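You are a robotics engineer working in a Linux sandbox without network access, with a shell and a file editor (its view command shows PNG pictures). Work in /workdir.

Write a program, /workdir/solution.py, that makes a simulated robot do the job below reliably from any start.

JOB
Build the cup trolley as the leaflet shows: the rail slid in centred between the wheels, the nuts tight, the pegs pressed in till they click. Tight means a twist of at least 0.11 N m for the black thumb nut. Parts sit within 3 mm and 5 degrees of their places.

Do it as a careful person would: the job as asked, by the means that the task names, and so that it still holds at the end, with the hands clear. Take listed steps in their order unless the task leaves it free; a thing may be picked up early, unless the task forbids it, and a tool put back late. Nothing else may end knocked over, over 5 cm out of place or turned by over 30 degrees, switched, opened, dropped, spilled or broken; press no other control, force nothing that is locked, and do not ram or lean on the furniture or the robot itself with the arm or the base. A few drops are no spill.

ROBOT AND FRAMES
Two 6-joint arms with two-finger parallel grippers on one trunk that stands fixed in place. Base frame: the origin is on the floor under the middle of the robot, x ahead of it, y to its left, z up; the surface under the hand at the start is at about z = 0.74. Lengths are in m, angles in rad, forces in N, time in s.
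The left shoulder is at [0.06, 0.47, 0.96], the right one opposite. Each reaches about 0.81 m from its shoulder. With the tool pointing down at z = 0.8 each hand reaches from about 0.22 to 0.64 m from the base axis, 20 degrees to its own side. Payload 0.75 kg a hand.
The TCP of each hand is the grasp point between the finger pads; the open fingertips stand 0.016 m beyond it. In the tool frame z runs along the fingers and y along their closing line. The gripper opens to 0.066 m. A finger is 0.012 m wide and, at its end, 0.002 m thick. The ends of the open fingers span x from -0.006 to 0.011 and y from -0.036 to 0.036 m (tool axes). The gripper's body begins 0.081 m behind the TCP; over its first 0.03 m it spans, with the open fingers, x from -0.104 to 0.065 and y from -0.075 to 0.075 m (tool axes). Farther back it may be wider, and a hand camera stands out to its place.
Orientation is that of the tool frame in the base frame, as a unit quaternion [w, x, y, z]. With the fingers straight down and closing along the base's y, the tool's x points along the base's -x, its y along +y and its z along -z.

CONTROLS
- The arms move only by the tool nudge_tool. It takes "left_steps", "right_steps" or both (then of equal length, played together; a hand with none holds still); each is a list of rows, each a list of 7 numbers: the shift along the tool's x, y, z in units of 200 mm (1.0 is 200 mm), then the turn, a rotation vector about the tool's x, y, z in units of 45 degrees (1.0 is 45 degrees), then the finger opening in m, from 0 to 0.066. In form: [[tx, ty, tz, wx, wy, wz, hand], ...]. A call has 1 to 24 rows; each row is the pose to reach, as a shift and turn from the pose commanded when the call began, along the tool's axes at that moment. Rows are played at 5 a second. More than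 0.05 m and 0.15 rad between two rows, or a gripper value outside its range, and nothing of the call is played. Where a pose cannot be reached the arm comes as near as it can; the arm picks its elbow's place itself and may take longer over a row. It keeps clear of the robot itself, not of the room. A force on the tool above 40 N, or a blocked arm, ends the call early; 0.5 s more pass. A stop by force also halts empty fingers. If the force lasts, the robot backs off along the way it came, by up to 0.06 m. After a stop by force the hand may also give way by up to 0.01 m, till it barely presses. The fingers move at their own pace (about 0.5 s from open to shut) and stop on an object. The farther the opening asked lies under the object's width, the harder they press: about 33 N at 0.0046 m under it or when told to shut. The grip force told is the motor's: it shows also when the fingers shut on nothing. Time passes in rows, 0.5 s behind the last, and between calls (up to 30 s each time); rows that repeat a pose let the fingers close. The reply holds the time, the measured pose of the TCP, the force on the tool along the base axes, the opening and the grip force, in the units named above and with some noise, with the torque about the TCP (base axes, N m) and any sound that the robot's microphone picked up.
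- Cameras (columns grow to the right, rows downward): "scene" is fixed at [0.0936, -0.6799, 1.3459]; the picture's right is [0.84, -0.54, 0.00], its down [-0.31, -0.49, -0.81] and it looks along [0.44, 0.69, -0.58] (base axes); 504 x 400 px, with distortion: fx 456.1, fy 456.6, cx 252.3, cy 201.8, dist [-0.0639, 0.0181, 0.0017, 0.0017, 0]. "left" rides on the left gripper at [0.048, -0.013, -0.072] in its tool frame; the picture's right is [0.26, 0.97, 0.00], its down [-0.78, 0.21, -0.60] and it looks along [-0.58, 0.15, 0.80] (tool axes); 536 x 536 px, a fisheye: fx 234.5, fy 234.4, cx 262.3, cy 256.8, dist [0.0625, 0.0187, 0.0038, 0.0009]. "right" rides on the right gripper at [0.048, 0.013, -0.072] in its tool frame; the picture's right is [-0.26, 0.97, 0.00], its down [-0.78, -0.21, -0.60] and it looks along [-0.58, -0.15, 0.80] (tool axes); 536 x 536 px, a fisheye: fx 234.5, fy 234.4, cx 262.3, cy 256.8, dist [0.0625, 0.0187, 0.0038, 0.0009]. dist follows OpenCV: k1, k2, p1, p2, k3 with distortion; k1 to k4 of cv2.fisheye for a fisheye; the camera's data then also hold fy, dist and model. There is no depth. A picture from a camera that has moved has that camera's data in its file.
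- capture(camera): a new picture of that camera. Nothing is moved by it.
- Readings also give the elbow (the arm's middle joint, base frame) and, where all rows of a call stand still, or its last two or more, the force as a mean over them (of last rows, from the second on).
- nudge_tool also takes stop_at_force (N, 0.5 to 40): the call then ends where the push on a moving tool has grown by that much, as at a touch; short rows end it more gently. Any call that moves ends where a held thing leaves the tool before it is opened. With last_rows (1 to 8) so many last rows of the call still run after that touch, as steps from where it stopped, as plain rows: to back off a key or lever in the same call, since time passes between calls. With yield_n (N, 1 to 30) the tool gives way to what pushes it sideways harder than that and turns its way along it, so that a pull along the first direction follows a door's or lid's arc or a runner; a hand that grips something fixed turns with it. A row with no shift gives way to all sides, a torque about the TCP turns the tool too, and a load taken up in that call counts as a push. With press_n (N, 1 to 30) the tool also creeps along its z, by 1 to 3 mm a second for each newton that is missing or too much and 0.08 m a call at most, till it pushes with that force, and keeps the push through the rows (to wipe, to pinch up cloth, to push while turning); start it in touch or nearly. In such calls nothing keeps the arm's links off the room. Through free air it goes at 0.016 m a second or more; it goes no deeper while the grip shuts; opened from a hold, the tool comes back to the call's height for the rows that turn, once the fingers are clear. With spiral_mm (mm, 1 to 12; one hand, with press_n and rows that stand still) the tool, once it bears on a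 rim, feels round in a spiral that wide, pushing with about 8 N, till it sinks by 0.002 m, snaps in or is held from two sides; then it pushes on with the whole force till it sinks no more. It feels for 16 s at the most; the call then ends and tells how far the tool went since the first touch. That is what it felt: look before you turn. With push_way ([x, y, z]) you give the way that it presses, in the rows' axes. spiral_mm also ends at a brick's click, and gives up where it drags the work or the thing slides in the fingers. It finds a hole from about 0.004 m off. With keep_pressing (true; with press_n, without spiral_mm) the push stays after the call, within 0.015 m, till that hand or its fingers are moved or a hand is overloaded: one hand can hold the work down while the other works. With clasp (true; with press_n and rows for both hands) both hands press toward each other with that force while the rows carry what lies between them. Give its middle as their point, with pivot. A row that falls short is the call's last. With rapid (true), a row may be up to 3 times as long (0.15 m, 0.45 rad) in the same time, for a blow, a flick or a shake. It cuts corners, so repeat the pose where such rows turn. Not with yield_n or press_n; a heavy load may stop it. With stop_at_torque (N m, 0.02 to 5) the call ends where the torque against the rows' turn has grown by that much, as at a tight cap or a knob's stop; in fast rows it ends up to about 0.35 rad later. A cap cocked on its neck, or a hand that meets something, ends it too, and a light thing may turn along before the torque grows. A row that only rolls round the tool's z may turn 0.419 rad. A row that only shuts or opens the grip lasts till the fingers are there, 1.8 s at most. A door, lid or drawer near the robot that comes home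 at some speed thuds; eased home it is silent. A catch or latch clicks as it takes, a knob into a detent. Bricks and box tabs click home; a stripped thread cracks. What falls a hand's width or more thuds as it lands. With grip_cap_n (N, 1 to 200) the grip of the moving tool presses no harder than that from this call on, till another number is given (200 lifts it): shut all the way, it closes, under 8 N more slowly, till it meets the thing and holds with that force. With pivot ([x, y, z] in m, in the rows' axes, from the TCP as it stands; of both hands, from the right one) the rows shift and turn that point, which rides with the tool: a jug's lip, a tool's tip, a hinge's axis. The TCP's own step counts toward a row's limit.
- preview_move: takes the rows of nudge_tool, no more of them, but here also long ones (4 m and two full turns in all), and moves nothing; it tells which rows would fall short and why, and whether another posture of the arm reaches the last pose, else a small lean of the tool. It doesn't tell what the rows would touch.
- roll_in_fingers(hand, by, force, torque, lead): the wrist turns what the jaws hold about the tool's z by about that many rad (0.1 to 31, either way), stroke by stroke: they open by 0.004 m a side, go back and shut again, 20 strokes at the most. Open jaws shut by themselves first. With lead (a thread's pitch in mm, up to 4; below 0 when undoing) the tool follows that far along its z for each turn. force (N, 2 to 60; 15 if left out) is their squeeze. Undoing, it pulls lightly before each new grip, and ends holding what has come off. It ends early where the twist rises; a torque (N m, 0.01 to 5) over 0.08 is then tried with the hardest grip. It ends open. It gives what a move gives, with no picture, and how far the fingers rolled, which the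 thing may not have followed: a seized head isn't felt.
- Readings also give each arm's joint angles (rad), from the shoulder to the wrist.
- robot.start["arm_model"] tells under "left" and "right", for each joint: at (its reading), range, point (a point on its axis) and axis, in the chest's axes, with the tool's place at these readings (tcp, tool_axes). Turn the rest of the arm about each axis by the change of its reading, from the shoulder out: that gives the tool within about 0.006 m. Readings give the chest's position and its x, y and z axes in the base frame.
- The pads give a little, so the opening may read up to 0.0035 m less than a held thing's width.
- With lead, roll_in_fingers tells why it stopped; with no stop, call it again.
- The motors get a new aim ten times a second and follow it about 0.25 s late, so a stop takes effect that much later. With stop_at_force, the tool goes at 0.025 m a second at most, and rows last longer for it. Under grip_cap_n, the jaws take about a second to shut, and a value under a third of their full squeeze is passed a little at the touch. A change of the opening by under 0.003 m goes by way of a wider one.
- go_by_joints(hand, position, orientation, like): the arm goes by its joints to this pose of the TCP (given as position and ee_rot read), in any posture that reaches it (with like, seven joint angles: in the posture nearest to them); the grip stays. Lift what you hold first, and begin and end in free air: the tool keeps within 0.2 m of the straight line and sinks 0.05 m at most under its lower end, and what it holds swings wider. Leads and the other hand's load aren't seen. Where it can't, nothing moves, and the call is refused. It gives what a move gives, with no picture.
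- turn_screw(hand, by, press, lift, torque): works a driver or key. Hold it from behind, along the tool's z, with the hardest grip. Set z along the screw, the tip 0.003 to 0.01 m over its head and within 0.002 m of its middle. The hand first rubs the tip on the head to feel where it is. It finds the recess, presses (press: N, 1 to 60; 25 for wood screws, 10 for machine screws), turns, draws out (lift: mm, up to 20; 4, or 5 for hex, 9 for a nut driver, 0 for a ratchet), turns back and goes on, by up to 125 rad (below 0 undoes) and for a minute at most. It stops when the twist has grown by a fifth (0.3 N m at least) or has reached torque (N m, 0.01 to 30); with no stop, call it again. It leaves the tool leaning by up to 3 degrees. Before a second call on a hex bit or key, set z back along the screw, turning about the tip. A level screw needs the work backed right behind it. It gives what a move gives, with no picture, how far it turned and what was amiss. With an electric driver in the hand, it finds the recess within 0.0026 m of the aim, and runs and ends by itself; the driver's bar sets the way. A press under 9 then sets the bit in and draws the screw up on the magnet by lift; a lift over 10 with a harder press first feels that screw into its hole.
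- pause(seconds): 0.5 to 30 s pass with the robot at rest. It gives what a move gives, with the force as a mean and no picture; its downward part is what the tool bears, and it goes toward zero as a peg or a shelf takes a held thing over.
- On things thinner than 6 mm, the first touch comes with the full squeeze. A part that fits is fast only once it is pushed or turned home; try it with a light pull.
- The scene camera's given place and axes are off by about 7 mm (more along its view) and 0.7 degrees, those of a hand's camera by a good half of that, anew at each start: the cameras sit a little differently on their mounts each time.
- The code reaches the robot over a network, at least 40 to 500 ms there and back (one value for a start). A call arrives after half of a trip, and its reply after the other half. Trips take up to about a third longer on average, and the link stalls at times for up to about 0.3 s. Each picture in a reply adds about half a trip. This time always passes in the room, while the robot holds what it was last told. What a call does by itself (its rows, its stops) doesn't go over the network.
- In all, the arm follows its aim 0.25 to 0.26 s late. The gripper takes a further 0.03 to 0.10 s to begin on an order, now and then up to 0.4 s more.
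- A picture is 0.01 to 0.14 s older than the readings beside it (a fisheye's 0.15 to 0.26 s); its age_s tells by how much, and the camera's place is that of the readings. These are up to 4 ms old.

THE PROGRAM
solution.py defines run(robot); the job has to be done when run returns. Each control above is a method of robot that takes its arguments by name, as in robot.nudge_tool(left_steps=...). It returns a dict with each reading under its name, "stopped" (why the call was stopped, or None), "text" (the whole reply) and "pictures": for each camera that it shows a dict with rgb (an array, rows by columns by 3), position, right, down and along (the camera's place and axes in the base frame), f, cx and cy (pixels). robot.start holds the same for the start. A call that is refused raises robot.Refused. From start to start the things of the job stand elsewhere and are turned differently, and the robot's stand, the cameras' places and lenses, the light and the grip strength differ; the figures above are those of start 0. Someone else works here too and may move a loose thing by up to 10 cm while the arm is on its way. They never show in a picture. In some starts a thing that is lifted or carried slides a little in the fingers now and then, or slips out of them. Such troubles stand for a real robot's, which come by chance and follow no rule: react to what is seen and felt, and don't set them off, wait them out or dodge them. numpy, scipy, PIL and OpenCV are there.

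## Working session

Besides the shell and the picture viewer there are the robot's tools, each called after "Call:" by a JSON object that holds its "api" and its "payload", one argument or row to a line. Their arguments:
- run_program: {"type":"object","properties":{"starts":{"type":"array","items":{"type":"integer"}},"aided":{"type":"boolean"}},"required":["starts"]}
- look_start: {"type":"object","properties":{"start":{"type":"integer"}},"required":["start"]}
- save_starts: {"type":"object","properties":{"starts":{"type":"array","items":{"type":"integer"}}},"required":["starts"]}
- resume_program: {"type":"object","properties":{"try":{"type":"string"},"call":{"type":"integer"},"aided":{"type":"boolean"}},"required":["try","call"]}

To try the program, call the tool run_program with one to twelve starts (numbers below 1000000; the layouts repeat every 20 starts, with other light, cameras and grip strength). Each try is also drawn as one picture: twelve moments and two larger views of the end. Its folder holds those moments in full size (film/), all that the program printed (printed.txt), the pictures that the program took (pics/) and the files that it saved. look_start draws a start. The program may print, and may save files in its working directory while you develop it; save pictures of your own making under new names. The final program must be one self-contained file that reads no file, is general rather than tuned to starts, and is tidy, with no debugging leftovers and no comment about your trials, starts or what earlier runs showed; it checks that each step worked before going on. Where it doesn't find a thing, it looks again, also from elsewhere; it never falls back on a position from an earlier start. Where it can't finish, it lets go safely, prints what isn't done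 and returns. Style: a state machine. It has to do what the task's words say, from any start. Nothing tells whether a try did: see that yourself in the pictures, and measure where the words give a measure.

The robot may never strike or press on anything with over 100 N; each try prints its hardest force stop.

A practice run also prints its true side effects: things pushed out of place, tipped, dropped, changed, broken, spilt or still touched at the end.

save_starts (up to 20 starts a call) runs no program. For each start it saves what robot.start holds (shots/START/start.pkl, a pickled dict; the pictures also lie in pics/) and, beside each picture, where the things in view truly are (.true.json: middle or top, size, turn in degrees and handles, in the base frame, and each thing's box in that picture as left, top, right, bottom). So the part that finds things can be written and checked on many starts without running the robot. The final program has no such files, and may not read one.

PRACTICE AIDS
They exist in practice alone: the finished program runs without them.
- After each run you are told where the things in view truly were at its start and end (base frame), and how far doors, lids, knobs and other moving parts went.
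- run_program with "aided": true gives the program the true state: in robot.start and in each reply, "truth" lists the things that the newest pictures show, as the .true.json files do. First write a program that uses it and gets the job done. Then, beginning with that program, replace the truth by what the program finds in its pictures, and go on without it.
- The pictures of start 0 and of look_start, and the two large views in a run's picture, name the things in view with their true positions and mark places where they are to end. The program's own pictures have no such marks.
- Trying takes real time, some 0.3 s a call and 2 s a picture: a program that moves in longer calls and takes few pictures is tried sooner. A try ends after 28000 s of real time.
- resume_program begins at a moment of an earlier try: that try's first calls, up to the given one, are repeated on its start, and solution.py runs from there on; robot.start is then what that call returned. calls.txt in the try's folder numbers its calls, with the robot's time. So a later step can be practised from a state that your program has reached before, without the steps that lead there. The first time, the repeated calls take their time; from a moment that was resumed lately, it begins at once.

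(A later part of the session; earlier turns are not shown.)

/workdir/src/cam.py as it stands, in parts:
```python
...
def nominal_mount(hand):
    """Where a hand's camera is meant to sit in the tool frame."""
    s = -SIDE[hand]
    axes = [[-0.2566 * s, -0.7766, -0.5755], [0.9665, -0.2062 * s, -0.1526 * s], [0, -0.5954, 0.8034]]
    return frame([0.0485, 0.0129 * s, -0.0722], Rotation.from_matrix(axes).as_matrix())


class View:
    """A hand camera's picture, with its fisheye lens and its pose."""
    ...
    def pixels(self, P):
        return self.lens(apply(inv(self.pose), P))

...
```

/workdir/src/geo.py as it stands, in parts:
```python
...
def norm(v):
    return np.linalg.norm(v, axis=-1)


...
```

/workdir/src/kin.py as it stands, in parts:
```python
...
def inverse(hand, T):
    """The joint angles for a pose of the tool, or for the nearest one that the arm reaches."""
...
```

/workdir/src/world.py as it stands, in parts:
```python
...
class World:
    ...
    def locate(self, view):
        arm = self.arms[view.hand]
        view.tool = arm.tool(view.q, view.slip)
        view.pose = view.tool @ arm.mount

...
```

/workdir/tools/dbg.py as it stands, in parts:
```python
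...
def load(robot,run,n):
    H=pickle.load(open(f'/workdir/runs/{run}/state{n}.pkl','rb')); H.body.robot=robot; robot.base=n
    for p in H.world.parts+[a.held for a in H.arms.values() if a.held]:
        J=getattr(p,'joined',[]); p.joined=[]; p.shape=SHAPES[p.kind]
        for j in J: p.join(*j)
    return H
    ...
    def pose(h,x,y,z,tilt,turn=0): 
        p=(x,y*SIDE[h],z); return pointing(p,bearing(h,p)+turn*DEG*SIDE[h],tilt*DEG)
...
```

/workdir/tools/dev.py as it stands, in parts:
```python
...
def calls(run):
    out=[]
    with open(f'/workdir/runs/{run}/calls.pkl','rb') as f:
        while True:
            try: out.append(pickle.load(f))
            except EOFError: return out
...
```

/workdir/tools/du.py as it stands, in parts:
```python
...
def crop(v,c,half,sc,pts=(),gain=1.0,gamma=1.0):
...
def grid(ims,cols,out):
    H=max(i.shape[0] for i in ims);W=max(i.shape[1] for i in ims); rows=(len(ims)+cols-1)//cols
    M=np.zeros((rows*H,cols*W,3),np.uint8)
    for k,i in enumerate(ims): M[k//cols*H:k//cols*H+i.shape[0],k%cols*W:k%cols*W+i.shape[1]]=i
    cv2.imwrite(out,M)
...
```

```bash
cd /workdir; cat src/survey.py src/plan.py
```

```text
from world import *


# ---------------------------------------------------------------- the first look round

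SURE, LIKELY = 0.8, 0.62


def pair_up(world, marks, search, gate):
    """Gives each mark the part that it shows, after the common shift that explains most marks."""
    places = [mark.pose()[:2, 3] for mark in marks]
    offers = [(k, part, part.xy - places[k]) for k, mark in enumerate(marks) for part in world.of_kind(mark.kind)
              if norm(part.xy - places[k]) < search + 3 * gate]
    best, chosen = -1, {}
    for anchor, _, shift in [o for o in offers if norm(o[2]) < search] + [(None, None, np.zeros(2))]:
        pairs, worth = {}, -(norm(shift) / max(search, MM)) ** 2 / 2
        for k, part, d in sorted(offers, key=lambda o: norm(o[2] - shift)):
            slack = gate * (2.5 if LOOKS[part.kind][2] else 1)
            slack += 0 if anchor is None else 0.08 * norm(places[k] - places[anchor])
            if norm(d - shift) < slack and k not in pairs and part not in pairs.values():
                pairs[k] = part
                worth += marks[k].score ** 3 * (1 - (norm(d - shift) / slack) ** 2 / 2)
        if worth > best:
            best, chosen = worth, pairs
    for k, mark in enumerate(marks):
        mark.part = chosen.get(k)


def map_marks(world, views):
    """Puts on the map whatever the views' colours show, one view after the other."""
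    def fit(reaches):
        world.solve(views, [mark for view in views for mark in view.marks if mark.part], reaches)

    def adopt(view):
        for mark in view.marks:
            if mark.part is None and mark.score > SURE:
                mark.part = world.add(Part(mark.kind, mark.pose()), 3 * LOOSE)

    for view in views:
        for mark in view.marks:
            mark.part = None
    for view in views:
        pair_up(world, [mark for mark in view.marks if mark.score > SURE - 0.1], 0.07, 0.009)
        fit((20, 10, 5))
        pair_up(world, view.marks, 0, 0.009)
        adopt(view)
        fit((5, 3))
    for _ in range(2):
        for part in world.parts[::-1]:
            twins = [other for other in world.of_kind(part.kind) if other is not part]
            if any(norm(other.xy - part.xy) < 0.8 * MM * LOOKS[part.kind][0][1] for other in twins):
                world.remove(part)
        for view in views:
            pair_up(world, view.marks, 0, 0.009)
        fit((4, 3, 2))


def tape_line(views):
    """The yellow tape that marks off the other kit, as y at x = 0.45 and its slope."""
    xy = bench_grid((0.25, 0.2), (0.68, 0.6))
    seen, tape = np.zeros((2,) + xy.shape[:2])
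    for view in views:
        px = view.pixels(at_height(xy, 0))
        seen += view.shows(px)
        tape += view.shows(px) * classes(view.sample(view.colours, px))["tape"]
    tape = cv2.blur(tape / np.maximum(seen, 1), (5, 1))
    lines = []
    for slope in np.arange(-0.3, 0.31, 0.02):
        steps = np.round(slope * (xy[:, 0, 0] - 0.45) / CELL).astype(int)
        along = np.mean([np.roll(row, -step) for row, step in zip(tape, steps)], 0)
        lines.append((along.max(), xy[0, along.argmax(), 1], slope))
    strength, y, slope = max(lines)
    return (y, slope) if strength > 0.25 else (BENCH[1, 1], 0.0)


class Ground:
    """Where the table was seen bare, and how high what stands elsewhere may be."""

    def __init__(self, views):
        self.xy = bench_grid()
        votes = np.zeros(self.xy.shape[:2])
        for view in views:
            px = view.pixels(at_height(self.xy, 0))
            look = classes(view.sample(view.colours, px))
            near = norm(at_height(self.xy, 0) - view.pose[:3, 3]) < 0.55
            votes = np.maximum(votes, view.shows(px) * near * np.maximum(look["table"], look["tape"]))
        self.bare = cv2.medianBlur((votes > 0.6).astype(np.uint8), 3)
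        self.tape = tape_line(views)

    def cells(self, image, xy):
        at = np.clip(np.round((xy - BENCH[0]) / CELL).astype(int), 0, np.array(image.shape) - 1)
        return image[at[..., 0], at[..., 1]]

    def bare_round(self, part):
        """The share of bare table round a part."""
        P = at_height(bench_grid(part.xy - 0.13, part.xy + 0.13, 3 * MM), 0)
        return self.cells(self.bare, P[np.abs(part.distance(P) - 10 * MM) < 4 * MM][:, :2]).mean()

    def raise_walls(self, parts):
        """What is neither bare table nor a part, far back or beyond the tape, is taken to stand tall."""
        covered = np.min([part.distance(at_height(self.xy, 0)) for part in parts], 0) < 8 * MM
        self.table = cv2.morphologyEx(self.bare | covered, cv2.MORPH_CLOSE, np.ones((7, 7), np.uint8))
        self.inside = CELL * cv2.distanceTransform(np.uint8(self.table * (self.ours(self.xy) > 0)), cv2.DIST_L2, 5)
        back = (self.table == 0) & (self.xy[..., 0] > 0.56) & (self.ours(self.xy) > -0.1)
        run = np.zeros(back.shape, np.float32)
        for k in range(1, len(run)):
            run[k] = back[k] * (run[k - 1] + CELL)
        walls = np.maximum(np.minimum(2.5 * run, 0.22), 0.07 * (self.table == 0) * (self.ours(self.xy) < 0))
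        self.walls = cv2.dilate(walls.astype(np.float32), np.ones((3, 11), np.uint8))

    def distance(self, P):
        """How far points lie over the leaflet and the other kit."""
        walls = self.cells(self.walls, P[..., :2])
        return np.where(walls > 0, P[..., 2] - TABLE - walls, np.inf)

    def ours(self, xy):
        """How far points lie on this side of the tape."""
        return self.tape[0] + self.tape[1] * (xy[..., 0] - 0.45) - xy[..., 1]


def worth(part, views, outlines):
    """How sure it is that a part is what it seems."""
    scores = sorted(mark.score for view in views for mark in view.marks if mark.part is part)[::-1] + [0, 0]
    support = sorted(outline.support() for outline in outlines if outline.part is part)[::-1] + [0, 0]
    return (0.7 * scores[0] + 0.3 * scores[1]) * (0.5 + 0.3 * support[0] + 0.2 * support[1])


def sift(world, worths):
    """Keeps the surest parts of each kind, and none that lies within a larger one."""
    kept = []
    for kind in ("plate", "deck", "rail", "holder", "pad", "wheel", "nut", "spacer"):
        for part in sorted(world.of_kind(kind), key=worths.get, reverse=True):
            part.worth = worths[part]
            if (worths[part] > 0.5 and sum(other.kind == kind for other in kept) < COUNT[kind]
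                    and all(other.distance(part.pose[:3, 3]) > 6 * MM for other in kept)):
                kept.append(part)
            else:
                world.remove(part)


def survey(world, views):
    """Finds the kit and the arms' errors in views from above; gives the ground."""
    map_marks(world, views)
    ground = Ground(views)
    for part in world.parts[:]:
        if ground.ours(part.xy) < -15 * MM or ground.bare_round(part) < 0.6:
            world.remove(part)
    for reaches in ((5, 4, 3), (3, 2, 2), (2, 2)):
        outlines = [outline for view in views for outline in world.outlines(view)]
        marks = [mark for view in views for mark in view.marks if mark.part in world.parts]
        world.solve(views, outlines + marks, reaches)
        if reaches[0] == 3:
            sift(world, {part: worth(part, views, outlines) for part in world.parts})
    ground.raise_walls(world.parts)
    return ground
from motion import *


# ---------------------------------------------------------------- where the hand may stand

REACH = 0.592
TILTS = np.array([0, 10, 18, 25, 31, 37, 43]) * DEG
HEADINGS = np.arange(24) * 15 * DEG
GRIPS = {  # in mm: width, room on each side, height of the pinch, its depth in the fingers, lowest place of the tips
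    "plate": (9.7, 9, 25, 10, 14), "spacer": (16.6, 7, 5, 3.5, 1.5), "wheel": (36, 6, 8, 5, 1.5),
    "rail": (20, 7, 11, 8, 2), "deck": (39.4, 8, 18, 6, 11.5), "nut": (20, 7, 8.5, 5.5, 2),
    "pad": (55.6, 5.2, 10, 7, 2.5), "peg": (12, 5, 48, 10, 20)}


def opening_for(kind):
    return min(OPEN, (GRIPS[kind][0] + 2 * GRIPS[kind][1]) * MM)


def grasp_pose(kind, p, heading, tilt):
    """The tool's pose for pinching a part above the point p of its base."""
    _, _, height, depth, lowest = GRIPS[kind]
    height = max(height, lowest + 6 * np.sin(tilt) + depth * np.cos(tilt))
    across = 0 if kind == "nut" and tilt == 0 else 3.5
    return pointing(p + height * MM * UP, heading, tilt) @ frame(-MM * np.array([across, 0, 16 - depth]))


def hand_points(opening):
    """Points on the underside of the hand, in the tool's frame."""
    cuts = np.array([(16, -5, 11, 0, 3), (0, -7, 13, 0, 10), (-20, -14, 17, 2, 19), (-40, -21, 25, 4, 25), (-60, -26, 28, 6, 25)])
    cuts = np.r_[cuts, (cuts[1:] + cuts[:-1]) / 2]
    finger = MM * np.array([(x, y, z) for z, x0, x1, y0, y1 in cuts for x in (x0, (x0 + x1) / 2, x1) for y in (y0, y1)])
    body = [(x, y, -81) for x in np.linspace(-104, 65, 15) for y in np.linspace(-75, 75, 13)]
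    body += [(x, y, z) for x in (-104, 70) for y in np.linspace(-75, 75, 5) for z in (-115, -160)]
    body += [(x, y, -66) for x in (40, 52, 64) for y in (-24, -8, 8, 24)]
    return np.vstack(both_fingers(finger, opening) + [MM * np.array(body)])


def underside(part):
    """Points on the underside of a part, in its own frame."""
    P = np.c_[bench_grid((-0.12, -0.056), (0.121, 0.057), 8 * MM).reshape(-1, 2), np.zeros(31 * 15)]
    return P[part.shape.distance(P) < 4 * MM]


def clearances(P, things):
    """For each of several sets of points, how near it comes to each thing."""
    low, high = P.reshape(-1, 3).min(0)[:2], P.reshape(-1, 3).max(0)[:2]
    near = [thing for thing in things if not isinstance(thing, Part)
            or norm(thing.xy - np.clip(thing.xy, low, high)) < thing.radius + 0.02]
    return np.array([thing.distance(P).min(-1) for thing in near])


def strain(hand, T):
    """How awkward a pose is for an arm; infinite if it is out of reach."""
    q, stretch = inverse(hand, T), norm(wrist(hand, T))
    if stretch > REACH or stretch < 0.2 or q[4] < 12 * DEG or q[4] > 105 * DEG or abs(q[5]) > 140 * DEG or q[2] > 2.6:
        return np.inf
    return 2 * ramp(stretch, 0.56, REACH) ** 2 + 0.25 * q[5] ** 2 + 0.5 * q[3] ** 2


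def stance_costs(hand, kind, p, things, tilts=TILTS, headings=HEADINGS, opening=None):
    """The cost of pinching a part at p, for each tilt and heading of the tool."""
    points = hand_points(opening_for(kind) if opening is None else opening)
    poses = [grasp_pose(kind, p, heading, tilt) for tilt in tilts for heading in headings]
    costs = np.array([max(strain(hand, T), strain(hand, raised(T, 0.07))) for T in poses])
    costs += np.repeat(2.5 * (np.asarray(tilts) / (30 * DEG)) ** 2, len(headings))
    able = np.flatnonzero(np.isfinite(costs))
    if len(able):
        room = clearances(np.array([apply(poses[k], points) for k in able]), things)
        costs[able] += np.sum(4 * ramp(room, 12 * MM, 0) ** 2 + 30 * ramp(room, 1 * MM, -4 * MM), 0)
    return costs.reshape(len(tilts), len(headings))


Move = namedtuple("Move", "cost hand spot tilt heading goal", defaults=[None] * 5)
ROUND = ("spacer", "wheel", "nut", "pad", "peg")


def holds(part):
    """Where a part may be pinched, and with which headings: the plate so that the fingers close toward its middle."""
    yaw = yaw_of(part.pose)
    if part.kind == "plate":
        return [(spot, yaw + np.arctan2(spot[1], spot[0]) + np.array([1, -1]) * np.pi / 2) for spot in STUDS]
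    if part.kind == "rail":
        return [(np.zeros(3), yaw + np.array([0, np.pi]))]
    return [(np.zeros(3), HEADINGS)]


def best_move(part, goal, things, tilts=TILTS):
    """The easiest way for one hand to pick a part up and take it to a pose."""
    best, others = Move(np.inf), [thing for thing in things if thing is not part]
    for hand in SIDE:
        for spot, headings in holds(part):
            start = stance_costs(hand, part.kind, apply(part.pose, spot), others, tilts, headings)
            for end in [goal, goal @ frame(R=rot_z(np.pi))][:1 if part.kind in ROUND else 2]:
                if start.min() >= best.cost:
                    break
                turn = yaw_of(end) - yaw_of(part.pose)
                finish = stance_costs(hand, part.kind, apply(end, spot), others, tilts, headings + turn)
                costs = start + (finish.min(1, keepdims=True) if part.kind in ROUND else finish)
                i, j = np.unravel_index(costs.argmin(), costs.shape)
                if part.kind in ROUND:
                    end = end @ frame(R=rot_z(headings[finish[i].argmin()] - headings[j]))
                if costs[i, j] < best.cost:
                    best = Move(costs[i, j], hand, spot, tilts[i], headings[j], end)
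    return best


def free_places(part, things, ground, reserved):
    """Poses on the table where a part would have room, away from reserved points."""
    xy = bench_grid((0.26, -0.36), (0.6, 0.33), 0.02).reshape(-1, 2)
    yaw = yaw_of(part.pose)
    P = at_height(xy, 0)[:, None] + underside(part)[::1 if part.kind in ROUND else 3] @ rot_z(yaw).T
    room = np.min([thing.distance(P).min(1) for thing in things if thing is not part], 0)
    room = np.minimum(room, ground.cells(ground.inside, P[..., :2]).min(1) - 0.01)
    if len(reserved):
        room = np.minimum(room, cKDTree(reserved[:, :2]).query(P[..., :2])[0].min(1) + 0.01)
    return [(on_table(*p, yaw), 4 * ramp(d, 0.04, 0.02)) for p, d in zip(xy, room) if d > 0.02]


def best_stop(part, goal, things, ground, reserved, tilts=TILTS):
    """A move to a free place from which the part is easy to take on to its goal, and the cost of both moves."""
    hands = [hand for hand in SIDE if np.isfinite(stance_costs(hand, part.kind, goal[:3, 3], [ground], tilts).min())]
    offers = []
    for place, cost in free_places(part, things, ground, reserved):
        far = min((norm(place[:2, 3] - shoulder(hand)[:2]) for hand in hands), default=1)
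        offers.append((cost + 8 * ramp(far, 0.52, 0.62) + 6 * norm(place[:2, 3] - part.xy), cost, place))
    best, tried, others = (np.inf, None), [], [thing for thing in things if thing is not part]
    for _, cost, place in sorted(offers, key=lambda offer: offer[0]):
        if len(tried) < (5 if best[1] else 25) and all(norm(place[:2, 3] - xy) > 0.035 for xy in tried):
            tried.append(place[:2, 3])
            first = best_move(part, place, things)
            if first.cost + cost < best[0]:
                cost += first.cost + best_move(Part(part.kind, place), goal, others, tilts).cost
                best = (cost, first) if cost < best[0] else best
    return best


def way_over(A, B, hand, points, things, margin=0.018):
    """Poses from A to B: straight up, across as low as is safe, and straight down."""
    start, end = (inverse(hand, T)[5] for T in (A, B))
    middle = nudged(A, gap(A, B) / 2)
    if abs(wrapped(inverse(hand, middle)[5]) - (start + end) / 2) > np.pi / 2:
        middle = middle @ frame(R=rot_z(np.pi))
    across = [A] + line(A, middle, 0.02) + line(middle, B, 0.02)
    for height in np.arange(min(A[2, 3], B[2, 3]), TABLE + 0.3, 0.01):
        level = [raised(T, max(0, height - T[2, 3])) for T in across]
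        P = np.array([apply(T, points) for T in level])
        if min(clearances(P, things).min(), P[..., 2].min() - TABLE) > margin:
            break
    way = [A]
    for T in (level[0], level[len(line(A, middle, 0.02))], level[-1], B):
        way += line(way[-1], T, 0.035)
    return way[1:]


# ---------------------------------------------------------------- where the trolley is built

def zone(pose, x0, x1, half):
    """Points on the table that fill a strip along a pose's x."""
    xy = bench_grid((x0, -half), (x1 + MM, half + MM), half / round(half / 0.008)).reshape(-1, 2)
    return apply(pose, np.c_[xy, np.zeros(len(xy))])


def in_the_way(station, parts):
    """The parts that lie where the trolley is to stand, or where the rail is to come in."""
    stand = np.vstack([zone(station, -0.088, 0.088, 0.06), zone(station, -0.122, 0.122, 0.022)])
    lane = zone(station, -0.32, -0.08, 0.03)
    near = [part for part in parts if part.kind not in ("plate", "peg") and norm(part.xy - station[:2, 3]) < 0.45]
    return [part for part in near if part.distance(stand).min() < 0
            or part.kind not in ("spacer", "wheel", "rail") and part.distance(lane).min() < 0]


def choose_station(world, ground):
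    """A place for the plate where the left arm reaches the studs from above and the right one can feed the rail."""
    plate, offers = world.of_kind("plate")[0], []
    bother = {"holder": 1000, "deck": 25, "rail": 12, "pad": 4, "nut": 4, "spacer": 4, "wheel": 4}
    places = [on_table(x, y, yaw) for x in np.arange(0.31, 0.47, 0.01) for y in np.arange(-0.05, 0.13, 0.01)
              for yaw in np.arange(20, 111, 10) * DEG]
    for place in places + [plate.pose, plate.pose @ frame(R=rot_z(np.pi))]:
        left, right = (norm(apply(place, STUDS)[:, :2] - shoulder(hand)[:2]).max() for hand in SIDE)
        feed = [strain("right", grasp_pose("rail", apply(place, (x, 0, 0.017)), yaw_of(place), 0)) for x in (-0.29, -0.085)]
        cost = max(feed) + 3 * ramp(left, 0.55, 0.58) ** 2 + 6 * ((max(right, 0.58) - 0.58) / 0.08) ** 2
        if left < 0.58 and right < 0.69 and np.isfinite(cost):
            offers.append((cost + 4 * (norm(place[:2, 3] - plate.xy) > 0), place))
    best = (np.inf, None)
    for cost, place in sorted(offers, key=lambda offer: offer[0]):
        if cost < best[0] and ground.cells(ground.table, zone(place, -0.085, 0.085, 0.052)[:, :2]).min():
            cost += sum(bother[part.kind] for part in in_the_way(place, world.parts))
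            best = min(best, (cost, place), key=lambda offer: offer[0])
    return best
```

```bash
cd /workdir; cat tools/dbg.py tools/dev.py tools/du.py tools/mont.py tools/st1.py tools/sv2.py tools/cal4.py; ls runs/013_start11; cat runs/013_start11/printed.txt
```

```text
import sys; sys.path.insert(0,'/workdir/tools')
from dev import *
from du import crop, grid, NAME
from hands import *
import copy
np.set_printoptions(linewidth=200,suppress=True,precision=1)
def overlay(H,view,name,extra=()):
    held=[a.held for a in H.arms.values() if a.held and a.hand==view.hand]
    O=H.world.outlines(view,held); pts=[np.vstack([o.project()[0] for o in O]) if O else [],np.vstack([Outline(view,p).project()[0] for p in held+list(extra)]) if held or extra else []]
    cv2.imwrite(f'o_{name}.png',crop(view,(262,215),150,3,pts,gamma=0.75))
def tr(robot,kinds=None,near=None,r=0.13):
    out=[]
    for t in robot.truth or []:
        k=NAME.get(t['name'],t['name'])
        if (kinds is None or k in kinds) and (near is None or norm(np.array(t['centre'][:2])-near[:2])<r): out.append(f"{k}{np.round((np.array(t['centre'])-[0,0,TABLE])*1e3).astype(int).tolist()}y{t['yaw']:.0f}t{t['tilt']}")
    return ' '.join(out)
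def save(H,tag=''):
    r=H.body.robot; H.body.robot=None; rep=H.body.reply; H.body.reply=None
    pickle.dump(H,open(f'state{r.n+r.base}.pkl','wb')); H.body.robot=r; H.body.reply=rep; print('SAVED',r.n+r.base,tag,'t',r.last['clock'])
def load(robot,run,n):
    H=pickle.load(open(f'/workdir/runs/{run}/state{n}.pkl','rb')); H.body.robot=robot; robot.base=n
    for p in H.world.parts+[a.held for a in H.arms.values() if a.held]:
        J=getattr(p,'joined',[]); p.joined=[]; p.shape=SHAPES[p.kind]
        for j in J: p.join(*j)
    return H
_look=Hands.look
def look(self,arm,*loose,**kw):
    v=_look(self,arm,*loose,**kw); r=self.body.robot
    with open('looks.pkl','ab') as f: pickle.dump(dict(n=r.n,hand=v.hand,tool=v.tool,mount=arm.calibration.mount,opening=v.opening,parts=[(p.kind,p.pose,list(p.joined)) for p in self.world.parts],held=(arm.held.kind,arm.held.pose) if arm.held else None),f)
    return v
Hands.look=look
def do_survey(H):
    B=H.body; W=H.world; V=[]
    def pose(h,x,y,z,tilt,turn=0): 
        p=(x,y*SIDE[h],z); return pointing(p,bearing(h,p)+turn*DEG*SIDE[h],tilt*DEG)
    for h,a in B.arms.items(): B.retrack(a); B.go(a,pose(h,0.28,0.42,0.98,0),0.04)
    for h in ('right','left'):
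        a=B.arms[h]; S=[(0.36,0.34,0.97,0,20),(0.52,0.29,0.97,5,0),(0.50,0.10,0.97,15,35),(0.36,0.07,0.96,5,0)]; VV=[]
        for s in (S if h=='right' else S[::-1]): B.go(a,pose(h,*s),0.04); VV.append(B.snap(a))
        if h=='right': B.go(a,pose(h,0.28,0.42,0.98,0),0.04); VV=VV[::-1]
        a.calibration.mount=fit_mount(VV,nominal_mount(h)); V+=VV
    for v in V:
        v.mask_hand(W.arms[v.hand].mount,OPEN); W.locate(v); v.colours,base=colours(v); P=Plan(v)
        v.marks=[Mark(v,kind,*m) for kind in LOOKS for m in P.find(kind,LIKELY)]
    H.ground=survey(W,V); W.commit()
    holder=W.of_kind('holder')[0]
    for x in (-0.032,0,0.032): W.add(Part('peg',holder.pose@frame((x,0,0))),(2*MM,2*MM,0.1))
    print({k:len(W.of_kind(k)) for k in COUNT})
import sys; sys.path.insert(0,'/workdir/src')
import pickle, numpy as np, time, os, traceback
class Tap:
    """logs every call and reply"""
    def __init__(s,robot):
        s._r=robot; s.base=0; s.start=robot.start; s.Refused=robot.Refused; s.n=0; s.f=open('calls.pkl','wb'); s.truth={}
        pickle.dump(('start',{},dict(robot.start)),s.f); s.see(robot.start); s.last=robot.start
    def see(s,r):
        if r.get('truth'): s.truth=r['truth']
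    def __getattr__(s,name):
        if name.startswith('_'): raise AttributeError(name)
        def call(**kw):
            s.n+=1
            try: r=getattr(s._r,name)(**kw)
            except s.Refused as e:
                print('REFUSED',name,e); pickle.dump((name,kw,str(e)),s.f); raise
            pickle.dump((name,kw,dict(r)),s.f); s.f.flush(); s.see(r)
            if 'clock' in r: s.last=r
            if r.get('stopped'): print('STOPPED',s.n,r['stopped'])
            return r
        return call
def calls(run):
    out=[]
    with open(f'/workdir/runs/{run}/calls.pkl','rb') as f:
        while True:
            try: out.append(pickle.load(f))
            except EOFError: return out
class Replay:
    """plays a log back to the program, whatever it asks"""
    class Refused(Exception): pass
    class End(BaseException): pass
    def __init__(s,run,n=0): s.log=calls(run); s.start=s.last=s.log[0][2]; s.n=n; s.truth=s.start.get('truth')
    def __getattr__(s,name):
        if name.startswith('_'): raise AttributeError(name)
        def call(**kw):
            s.n+=1
            if s.n>=len(s.log) or s.log[s.n][0]!=name: raise s.End(f'call {s.n} {name}')
            r=s.log[s.n][2]
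            if isinstance(r,str): raise s.Refused(r)
            if 'clock' in r: s.last=r
            if r.get('truth'): s.truth=r['truth']
            return r
        return call
import sys; sys.path.insert(0,'/workdir/src')
import pickle, numpy as np, cv2, time, glob
np.set_printoptions(linewidth=200,suppress=True,precision=2)
NAME={'black axle plate':'plate','blue trolley deck':'deck','white rail wheel':'wheel','aluminium spacer':'spacer','black thumb nut':'nut','cork cup pad':'pad','slotted aluminium rail':'rail','yellow cup peg':'peg'}
def caps(run):
    return [e for e in pickle.load(open(f'/workdir/runs/{run}/log.pkl','rb')) if e['kind']=='cap']
def crop(v,c,half,sc,pts=(),gain=1.0,gamma=1.0):
    M=np.array([[sc,0,-(c[0]-half)*sc],[0,sc,-(c[1]-half)*sc]],float)
    im=cv2.warpAffine(v.rgb[...,::-1].copy(),M,(int(2*half*sc),)*2,flags=cv2.INTER_CUBIC)
    im=(np.clip(im*gain/255,0,1)**gamma*255).astype(np.uint8).copy()
    cols=[(0,0,255),(0,255,0),(255,0,255),(255,255,0)]
    for k,P in enumerate(pts):
        for p in np.reshape(P,(-1,2)):
            q=M@[p[0],p[1],1]
            if abs(q).max()<5000: cv2.circle(im,(int(round(q[0]*8)),int(round(q[1]*8))),8 if sc>2.5 else 4,cols[k%4],-1,cv2.LINE_AA,3)
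    return im
def grid(ims,cols,out):
    H=max(i.shape[0] for i in ims);W=max(i.shape[1] for i in ims); rows=(len(ims)+cols-1)//cols
    M=np.zeros((rows*H,cols*W,3),np.uint8)
    for k,i in enumerate(ims): M[k//cols*H:k//cols*H+i.shape[0],k%cols*W:k%cols*W+i.shape[1]]=i
    cv2.imwrite(out,M)
def alltruth(s):
    import json
    T={}
    for c in ['scene','left','right']:
        for t in json.load(open(f'/workdir/shots/{s%20}/pics/000_{c}.true.json'))['things']:
            if t['name'] in NAME: T[(t['name'],tuple(t['centre']))]=t
    return list(T.values())
import sys,cv2,numpy as np,os
# usage: mont.py out cols scale [rot] files...
out=sys.argv[1]; cols=int(sys.argv[2]); sc=float(sys.argv[3]); fs=sys.argv[4:]
rot=False; crop=None
while fs and (fs[0]=='rot' or fs[0].startswith('crop=')):
    if fs[0]=='rot': rot=True
    else: crop=[int(v) for v in fs[0][5:].split(',')]
    fs=fs[1:]
ims=[]
for f in fs:
    im=cv2.imread(f)
    if crop: im=im[crop[1]:crop[3],crop[0]:crop[2]]
    if rot: im=cv2.rotate(im,cv2.ROTATE_180)
    im=cv2.resize(im,None,fx=sc,fy=sc,interpolation=cv2.INTER_CUBIC if sc>=1 else cv2.INTER_AREA)
    cv2.putText(im,os.path.basename(f)[:-4],(4,16),0,0.5,(0,255,255),1)
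    ims.append(im)
H=max(i.shape[0] for i in ims);W=max(i.shape[1] for i in ims)
rows=(len(ims)+cols-1)//cols
M=np.zeros((rows*H,cols*W,3),np.uint8)
for k,i in enumerate(ims): M[k//cols*H:k//cols*H+i.shape[0],k%cols*W:k%cols*W+i.shape[1]]=i
cv2.imwrite(out,M)
from sv2 import *
from plan import *
def draw(W,g,station=None,extra=()):
    im=np.dstack([g.table*120+g.bare*60]*3).astype(np.float32); im[...,2]+=g.walls*1000; P=at_height(g.xy,0)
    col=dict(plate=(40,40,40),deck=(200,80,0),rail=(255,255,200),holder=(0,140,220),pad=(60,120,180),nut=(0,0,0),spacer=(255,0,255),wheel=(255,255,255),peg=(0,255,255))
    for p in W.parts: im[p.distance(P)<0]=col[p.kind]
    im[np.abs(g.ours(g.xy))<0.002]=(0,255,255)
    if station is not None:
        L=apply(inv(station),P); d=SHAPES['plate'].distance(L); im[np.abs(d)<0.0012]=(0,255,0); im[(np.abs(np.abs(L[...,1])-0.01)<0.001)&(L[...,0]>-0.3)&(L[...,0]<0.11)]=(0,200,0)
    return np.clip(im,0,255).astype(np.uint8)[::-1,::-1].copy()
if __name__=='__main__':
  ims=[]
  for s in STARTS:
    W,V=prep(s); g=survey(W,V); t=time.time(); c,S=choose_station(W,g)
    print(s,round(c,1),S[:2,3],round(yaw_of(S)/DEG),[p.kind for p in in_the_way(S,W.parts)],[round(norm(apply(S,STUDS)[:, :2] - shoulder(h)[:2]).max(),3) for h in SIDE],round(time.time()-t,1)); ims.append(draw(W,g,S))
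  grid(ims,3,'/workdir/v/a.png')
from sv import *
from survey import *
import os
def prep(s):
    f=f'/workdir/v/sv{s}.pkl'; W=World(); V=load(s,W)
    cache=pickle.load(open(f,'rb')) if os.path.exists(f) else {}
    for h in SIDE:
        VV=[v for v in V if v.hand==h]
        if h not in cache: cache[h]=fit_mount(VV,nominal_mount(h))
        W.arms[h].mount=cache[h]
    for k,v in enumerate(V):
        v.mask_hand(W.arms[v.hand].mount,OPEN); W.locate(v); v.colours,base=colours(v)
        if k not in cache:
            P=Plan(v); cache[k]=[(kind,sc,pose) for kind in LOOKS for sc,pose in P.find(kind,LIKELY)]
        v.marks=[Mark(v,*m) for m in cache[k]]
    pickle.dump(cache,open(f,'wb'))
    return W,[V[k] for k in (3,2,1,0,4,5,6,7)]
if __name__=='__main__':
  for s in [int(a) for a in sys.argv[1:]] or STARTS:
    W,V=prep(s); T=truth(s); t=time.time(); g=survey(W,V); print('start',s,'tape',np.round(g.tape,3),round(time.time()-t,1),*[a.errors/DEG for a in W.arms.values()])
    for kind in LOOKS:
        out=[]
        for p in sorted(W.of_kind(kind),key=lambda p:-p.worth):
            d=min([(c[:2]-p.xy for k,c,_ in T if k==kind)][0],key=norm,default=np.zeros(2))*1e3
            out.append(f'{p.worth:.2f}'+(f'({d[0]:.1f},{d[1]:.1f})' if norm(d)<15 else f'[X {p.xy[0]:.2f},{p.xy[1]:.2f}]'))
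        print('   ',kind,*out)
import sys; sys.path.insert(0,'/workdir/tools')
from cal3 import *
KEYS=dict(plate='pl pw pc pb pt sx sy ar ah tr th',spacer='sr sb sh',wheel='wr wr2 wf wz hub hz wb bz',rail='rl rw rb rt',deck='dl dw dc db dt br bh hr pr p0 p1x p1y',nut='nr nb nh',pad='cr cb ch')
def dims(O,G,KEYS,reach=2,far=0.25):
    S=make_shapes(G); out={}
    for kind,keys in KEYS.items():
        keys=keys.split(); S2=[make_shapes(dict(G,**{k:G[k]+0.1}))[kind] for k in keys]; H=np.eye(len(keys))*2; b=np.zeros(len(keys))
        for o in O:
            v=o.view; d=norm(o.part.pose[:3,3]-v.pose[:3,3])
            if o.part.kind!=kind or d>far: continue
            W,N,off,w=o.measure(reach); px=v.pixels(W); seen=inv(v.pose)@o.part.pose; J=[]
            for s2 in S2:
                p2,n2=v.project(seen,*s2.contour(inv(seen)[:3,3],0.6*d/234))
                dd,ii=cKDTree(np.c_[p2,2*n2]).query(np.c_[px,2*N]); J.append(np.where(dd<1,np.sum((p2[ii]-px)*(n2[ii]+N)/2,1)/0.1,0))
            J=np.array(J).T
            # let each sighting shift freely in the picture a little
            J=np.c_[J,N]; A=J.T@(w[:,None]*J); A[-2:,-2:]+=np.eye(2)*25; c=J.T@(w*off); K=A[:-2,-2:]@np.linalg.inv(A[-2:,-2:])
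            H+=A[:-2,:-2]-K@A[-2:,:-2]; b+=c[:-2]-K@c[-2:]
        x=np.linalg.solve(H,b)
        for k,d in zip(keys,x): G[k]+=float(np.clip(d,-1,1))
if __name__=='__main__':
    world.SLIP=SLIP*5; D=[load(k) for k in range(8)]
    for it in range(7):
        S=make_shapes(G); OO=[]
        for W,V in D:
            for p in W.parts: p.shape=S[p.kind]
            O=[o for v in V for o in W.outlines(v)]; W.solve(V,O,(3,2.5,2,2) if it==0 else (2,2)); OO+=O
        dims(OO,G,KEYS); 
        if it in (3,6): print({k:round(v,2) for k,v in G.items()})
    pickle.dump([dict(parts=[(p.kind,p.pose) for p in W.parts],views=[(v.hand,v.q,v.tool,v.tag) for v in V]) for W,V in D],open('/workdir/v/cal3.pkl','wb'))
    ims=[]
    for kind in KEYS:
        oo=sorted([o for o in OO if o.part.kind==kind and len(o.P)>20],key=lambda o:-len(o.P))
        for o in oo[:12:4]:
            px=o.project()[0]; half=max(np.ptp(px,axis=0).max()/2+6,20); ims.append(crop(o.view,(px.max(0)+px.min(0))/2,half,135/half,[px],gamma=0.7))
    grid(ims,7,'/workdir/v/a.png')
calls.pkl
calls.txt
film
film.png
looks.pkl
o_r100.png
o_r140.png
o_r160.png
o_r170.png
o_r46.png
o_r60.png
o_rfront.png
o_rlift.png
o_rput.png
o_stuck.png
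pics
printed.txt
solution.py
state185.pkl
state197.pkl
state216.pkl
None [-4.6 -6.6]
miss [-0.4 -1.1 13.2 -0.8 -2.8  0.1]
plate[378, 14, 28]y-137t0 wheel[436, 33, 29]y-43t0 wheel[401, 71, 29]y-48t0 wheel[319, -6, 29]y-81t0 wheel[354, -43, 29]y-33t0
SAVED 185 wheels t 334.9
w 19.5 held 0.8569539787878439 [  0.2   0.4  -0.6 -11.1 -16.4  -3.4] [-0.2  0.4 -1.7] rail[308, -216, 40]y-93t0
held 0.09224574786241169 [ -0.    0.8  -1.6 -14.5 -40.6 -13. ] 0.734166971710831 plate[378, 14, 28]y-137t0 rail[232, -122, 40]y-117t16
SAVED 197 railfront t 354.3
-170 miss [ -4.4  -9.8   1.8 -46.4  22.7  15.3] [ 4.   1.  -8.6]
    plate[378, 14, 28]y-137t0 rail[243, -110, 25]y-124t8
-160 miss [ -6.5 -11.8  -0.1 -59.9  23.2  -1.8] [ 2.7 -1.7 -7.8]
    plate[385, 19, 28]y-138t0 rail[251, -107, 24]y-130t7
-140 miss [ -8.3  -9.3  -1.6 -50.4  31.4  -6.6] [ 0.2 -1.5 -7.3]
    plate[402, 32, 28]y-137t0 rail[267, -94, 23]y-137t6
-100 miss [ -9.3 -11.4  -3.1 -66.6  33.   -6.1] [-2.5 -4.9 -4.1]
    plate[428, 58, 28]y-138t0 rail[294, -69, 23]y-138t5
-60 miss [ -8.7  -7.8  -7.3 -52.4  30.1  -2.8] [ 1.6  2.9 -5.3]
    plate[457, 90, 28]y-138t0 rail[324, -38, 20]y-139t3
-46 miss [ -6.5  -9.3  -6.5 -40.9  28.4  -3. ] [ 0.6  0.1 -3.4]
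    plate[466, 101, 28]y-138t0 rail[336, -31, 20]y-139t3
plate[466, 101, 28]y-138t0 rail[336, -31, 10]y-138t0
SAVED 216 railin t 383.5
```

View /workdir/runs/013_start11/film.png

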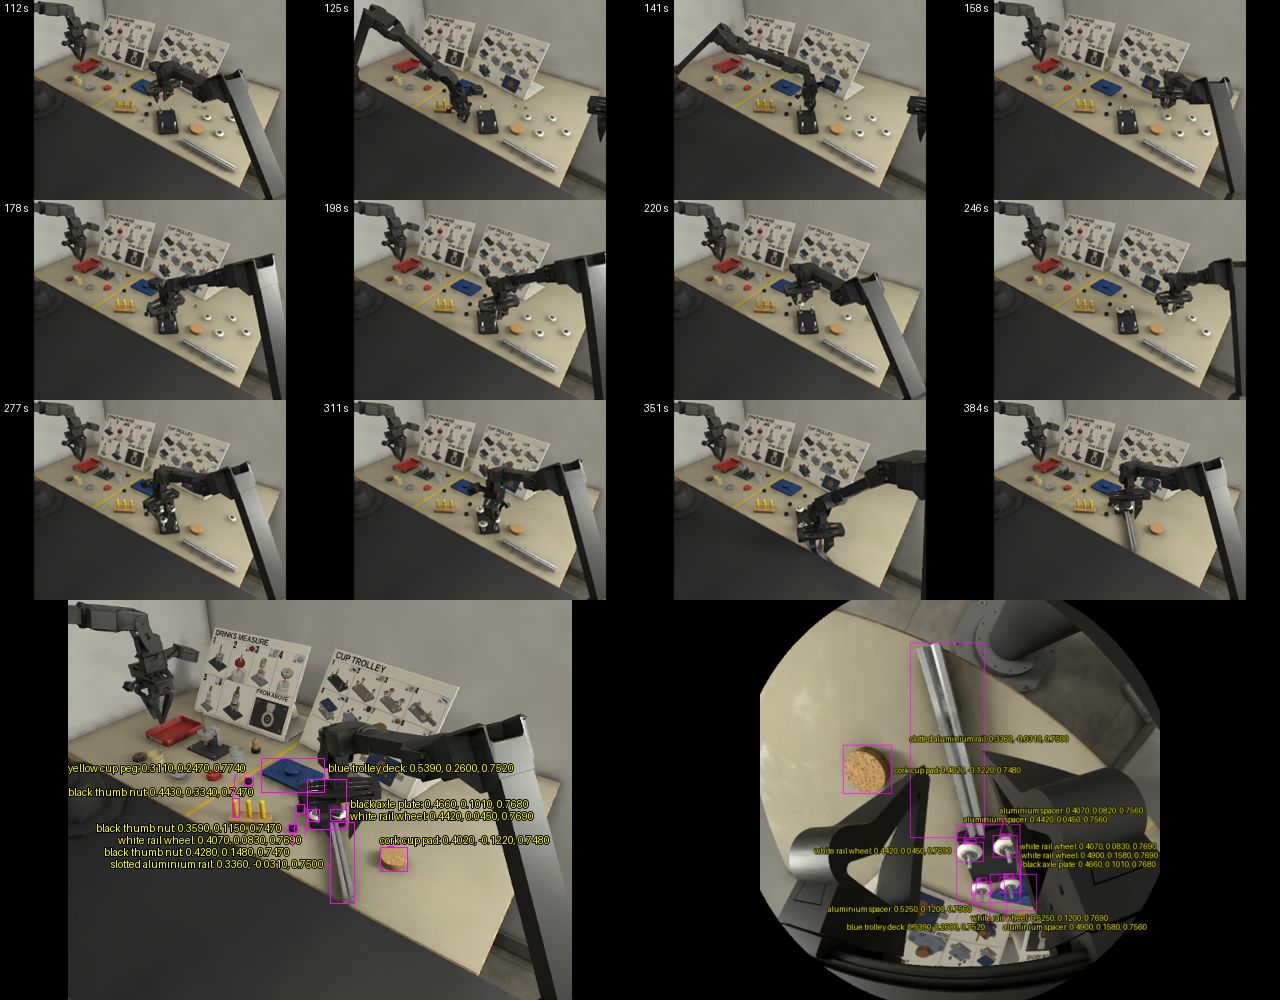

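```bash
cd /workdir; python tools/mont.py v/a.png 3 0.55 runs/013_start11/o_rlift.png runs/013_start11/o_rfront.png runs/013_start11/o_r170.png runs/013_start11/o_r140.png runs/013_start11/o_r46.png runs/013_start11/o_stuck.png; sed -n 178,216p runs/013_start11/calls.txt | cut -c1-200
```

```text
178 322.5 s nudge_tool
179 322.6 s capture
180 325.6 s nudge_tool
181 326.9 s nudge_tool
182 331.5 s nudge_tool
183 332.8 s nudge_tool
184 334.9 s nudge_tool
185 335.0 s capture
186 338.7 s nudge_tool
187 338.9 s capture
188 341.4 s nudge_tool
189 342.8 s nudge_tool
190 344.3 s nudge_tool
191 345.6 s nudge_tool
192 345.8 s capture
193 348.0 s nudge_tool
194 348.2 s capture
195 351.4 s nudge_tool
196 354.3 s nudge_tool
197 354.4 s capture
198 356.1 s nudge_tool
199 357.0 s nudge_tool
200 357.9 s nudge_tool
201 358.8 s nudge_tool
202 361.3 s nudge_tool
203 361.4 s capture
204 364.2 s nudge_tool
205 364.4 s capture
206 367.6 s nudge_tool
207 367.8 s capture
208 371.8 s nudge_tool
209 372.0 s capture
210 376.2 s nudge_tool
211 376.4 s capture
212 379.2 s nudge_tool
213 379.4 s capture
214 380.8 s nudge_tool
215 383.5 s nudge_tool
216 383.7 s capture
```

View /workdir/v/a.png

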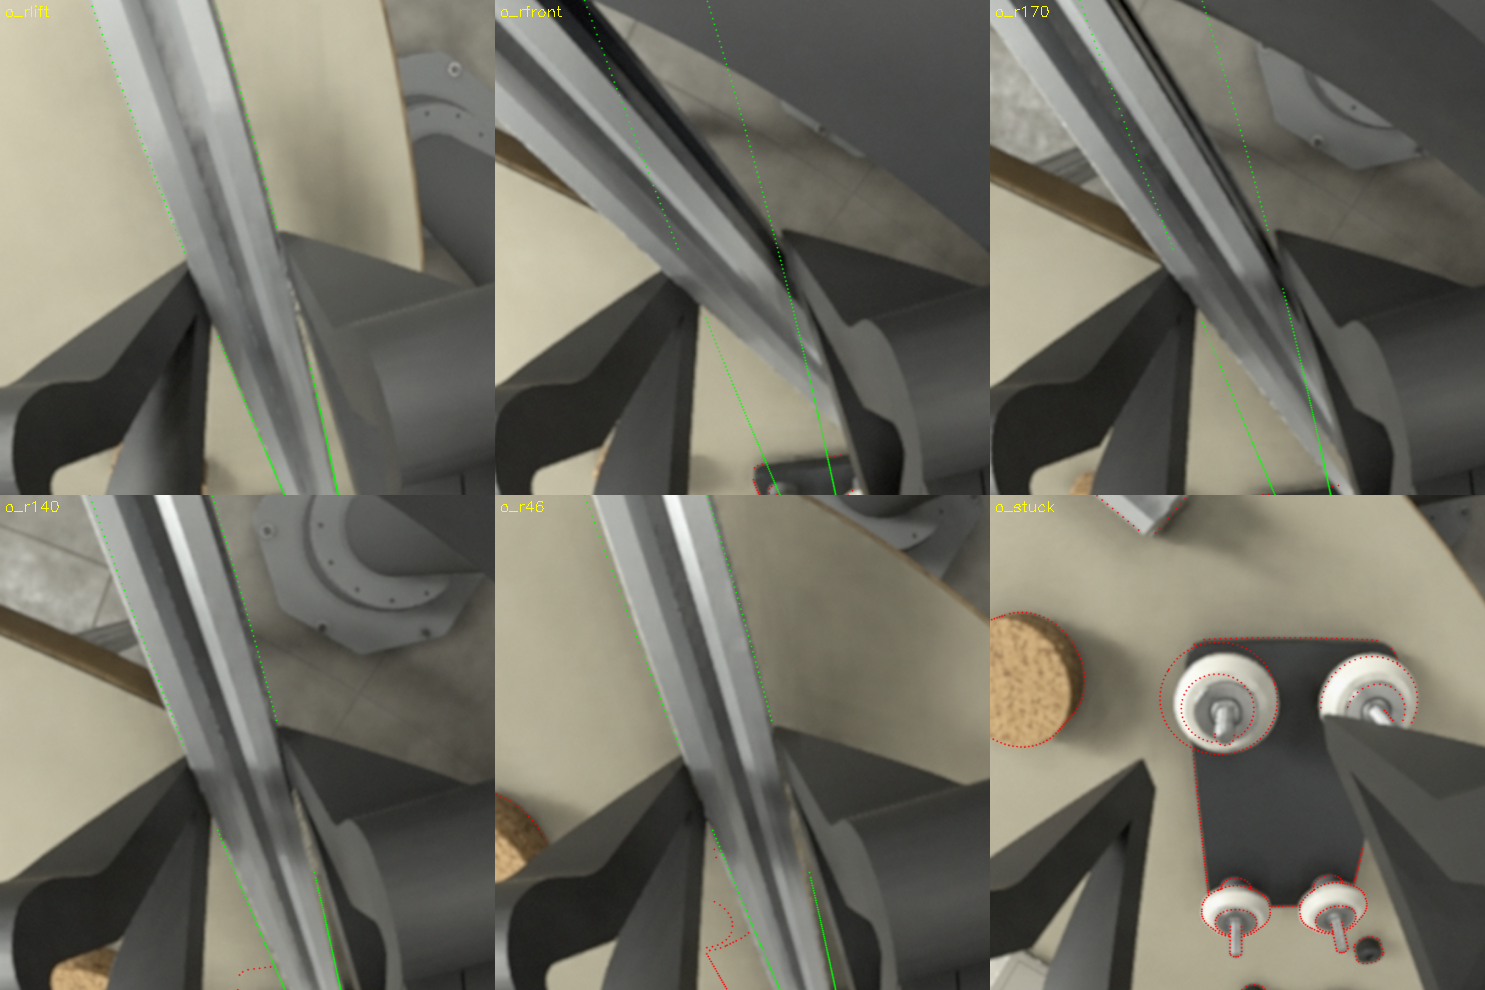

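```bash
cd /workdir; ls runs/013_start11/pics | head -40; python tools/mont.py v/a.png 3 0.9 runs/013_start11/pics/*right*.png 2>/dev/null; ls runs/013_start11/film
```

```text
214_right.json
214_right.png
216_right.json
216_right.png
223_right.json
223_right.png
225_right.json
225_right.png
230_right.json
230_right.png
232_right.json
232_right.png
236_right.json
236_right.png
242_right.json
242_right.png
244_right.json
244_right.png
246_right.json
246_right.png
249_right.json
249_right.png
251_right.json
251_right.png
253_right.json
253_right.png
256_right.json
256_right.png
00_112s.png
01_125s.png
02_141s.png
03_158s.png
04_178s.png
05_198s.png
06_220s.png
07_246s.png
08_277s.png
09_311s.png
10_351s.png
11_384s.png
```

```bash
cd /workdir; python tools/mont.py v/a.png 3 0.9 runs/013_start11/pics/232_right.png runs/013_start11/pics/236_right.png runs/013_start11/pics/246_right.png runs/013_start11/film/10_351s.png start0/pics/000_left.png start0/pics/000_right.png
```

```text
(no output)
```

View /workdir/v/a.png

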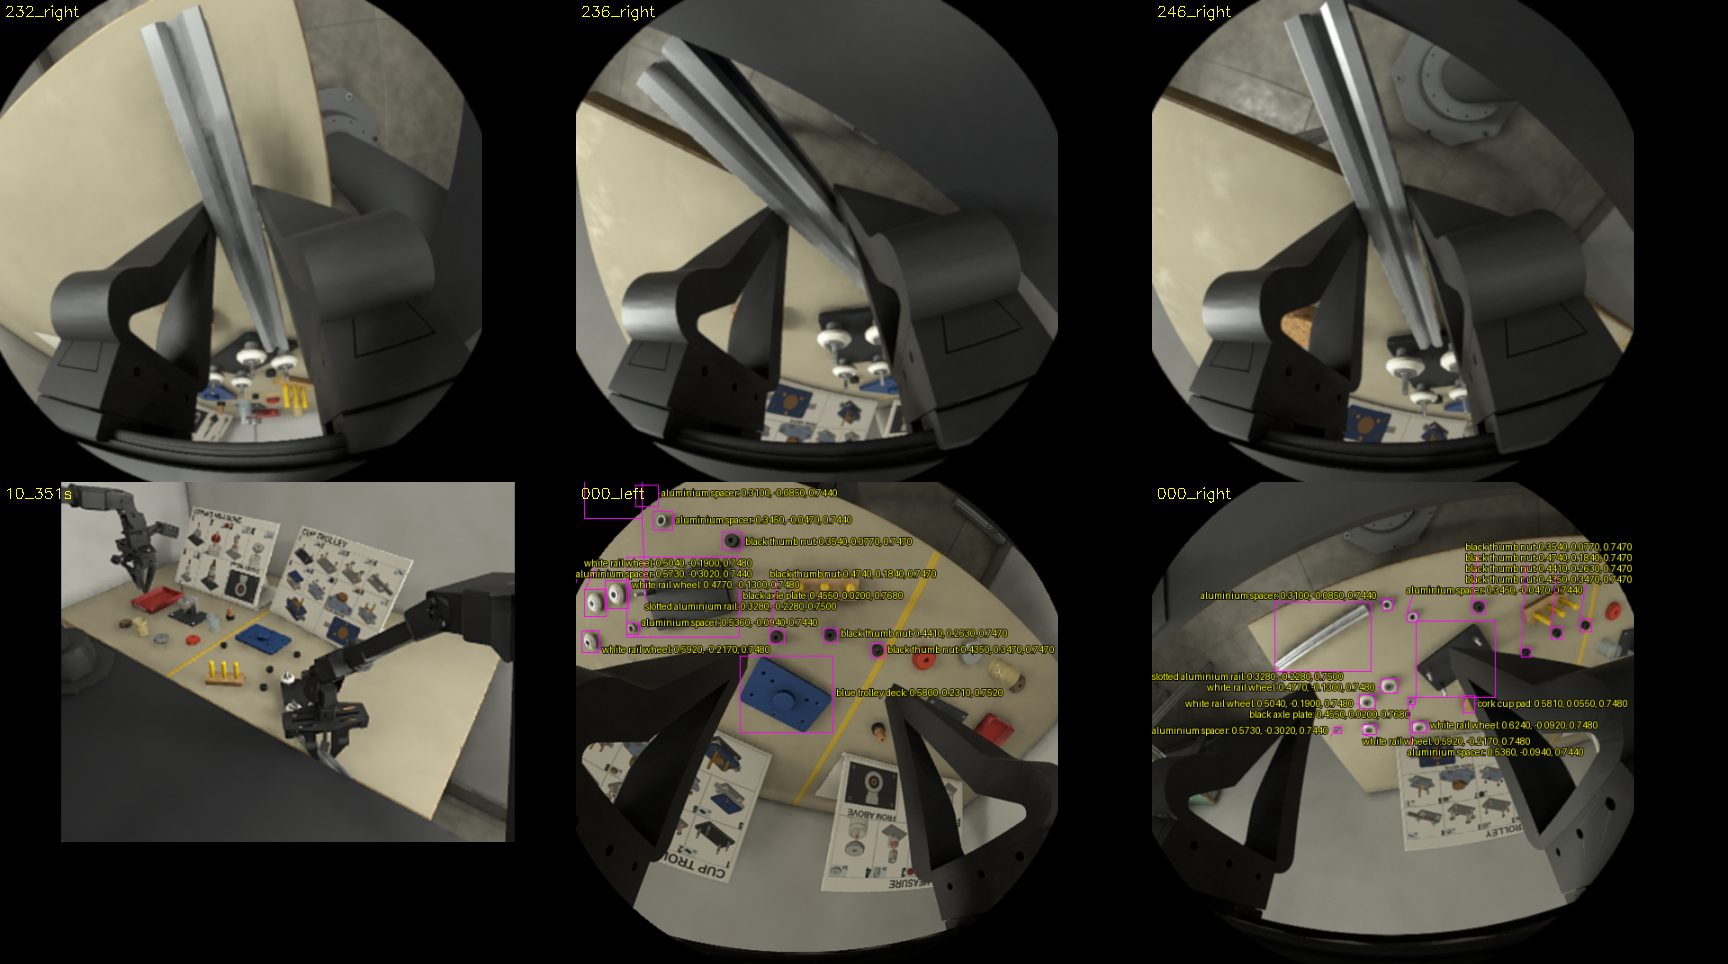

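```bash
cd /workdir; cat > tools/beam.py <<'E'
import sys; sys.path.insert(0,'/workdir/tools')
from dbg import *
L=[]
f=open('runs/013_start11/looks.pkl','rb')
while True:
    try: L.append(pickle.load(f))
    except EOFError: break
C=calls('013_start11'); H=pickle.load(open('runs/013_start11/state197.pkl','rb'))
def rays(v,px):
    d=(np.array(px,float)-v.centre)/v.focal; r=norm(d); a=r.copy(); k=v.dist
    for _ in range(20): b=a*a; a=r/(1+b*(k[0]+b*(k[1]+b*(k[2]+b*k[3]))))
    return np.c_[d/r[:,None]*np.sin(a)[:,None],np.cos(a)]@v.pose[:3,:3].T
ims=[]
for n,(name,kw,r) in enumerate(C):
    if name=='capture' and n+177 in (194,197,203,207,211,216):
        v=View(r['pictures']['right']); v.hand='right'; v.slip=np.zeros(6); v.q=inverse('right',v.pose@inv(nominal_mount('right'))); H.world.locate(v)
        pts=[]
        for x,z in ((0.15,0.76),(0.17,0.76),(0.17,0.80),(0.19,0.76)):
            pts.append(v.pixels(np.array([(x,y,z) for y in np.arange(-0.5,0.5,0.01)])))
        print(n+177,v.pose[:3,3]*1e3)
        ims.append(crop(v,(268,268),268,1.0,pts,gamma=0.6))
grid(ims,3,'v/a.png')
E
python tools/beam.py
```

```text
194 [ 291.7 -295.4  863.5]
197 [ 175.4 -168.1  873.4]
203 [ 185.7 -149.9  855.8]
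207 [ 204.5 -128.   852.8]
211 [261.7 -71.2 847.3]
216 [272.9 -57.1 922.5]
```

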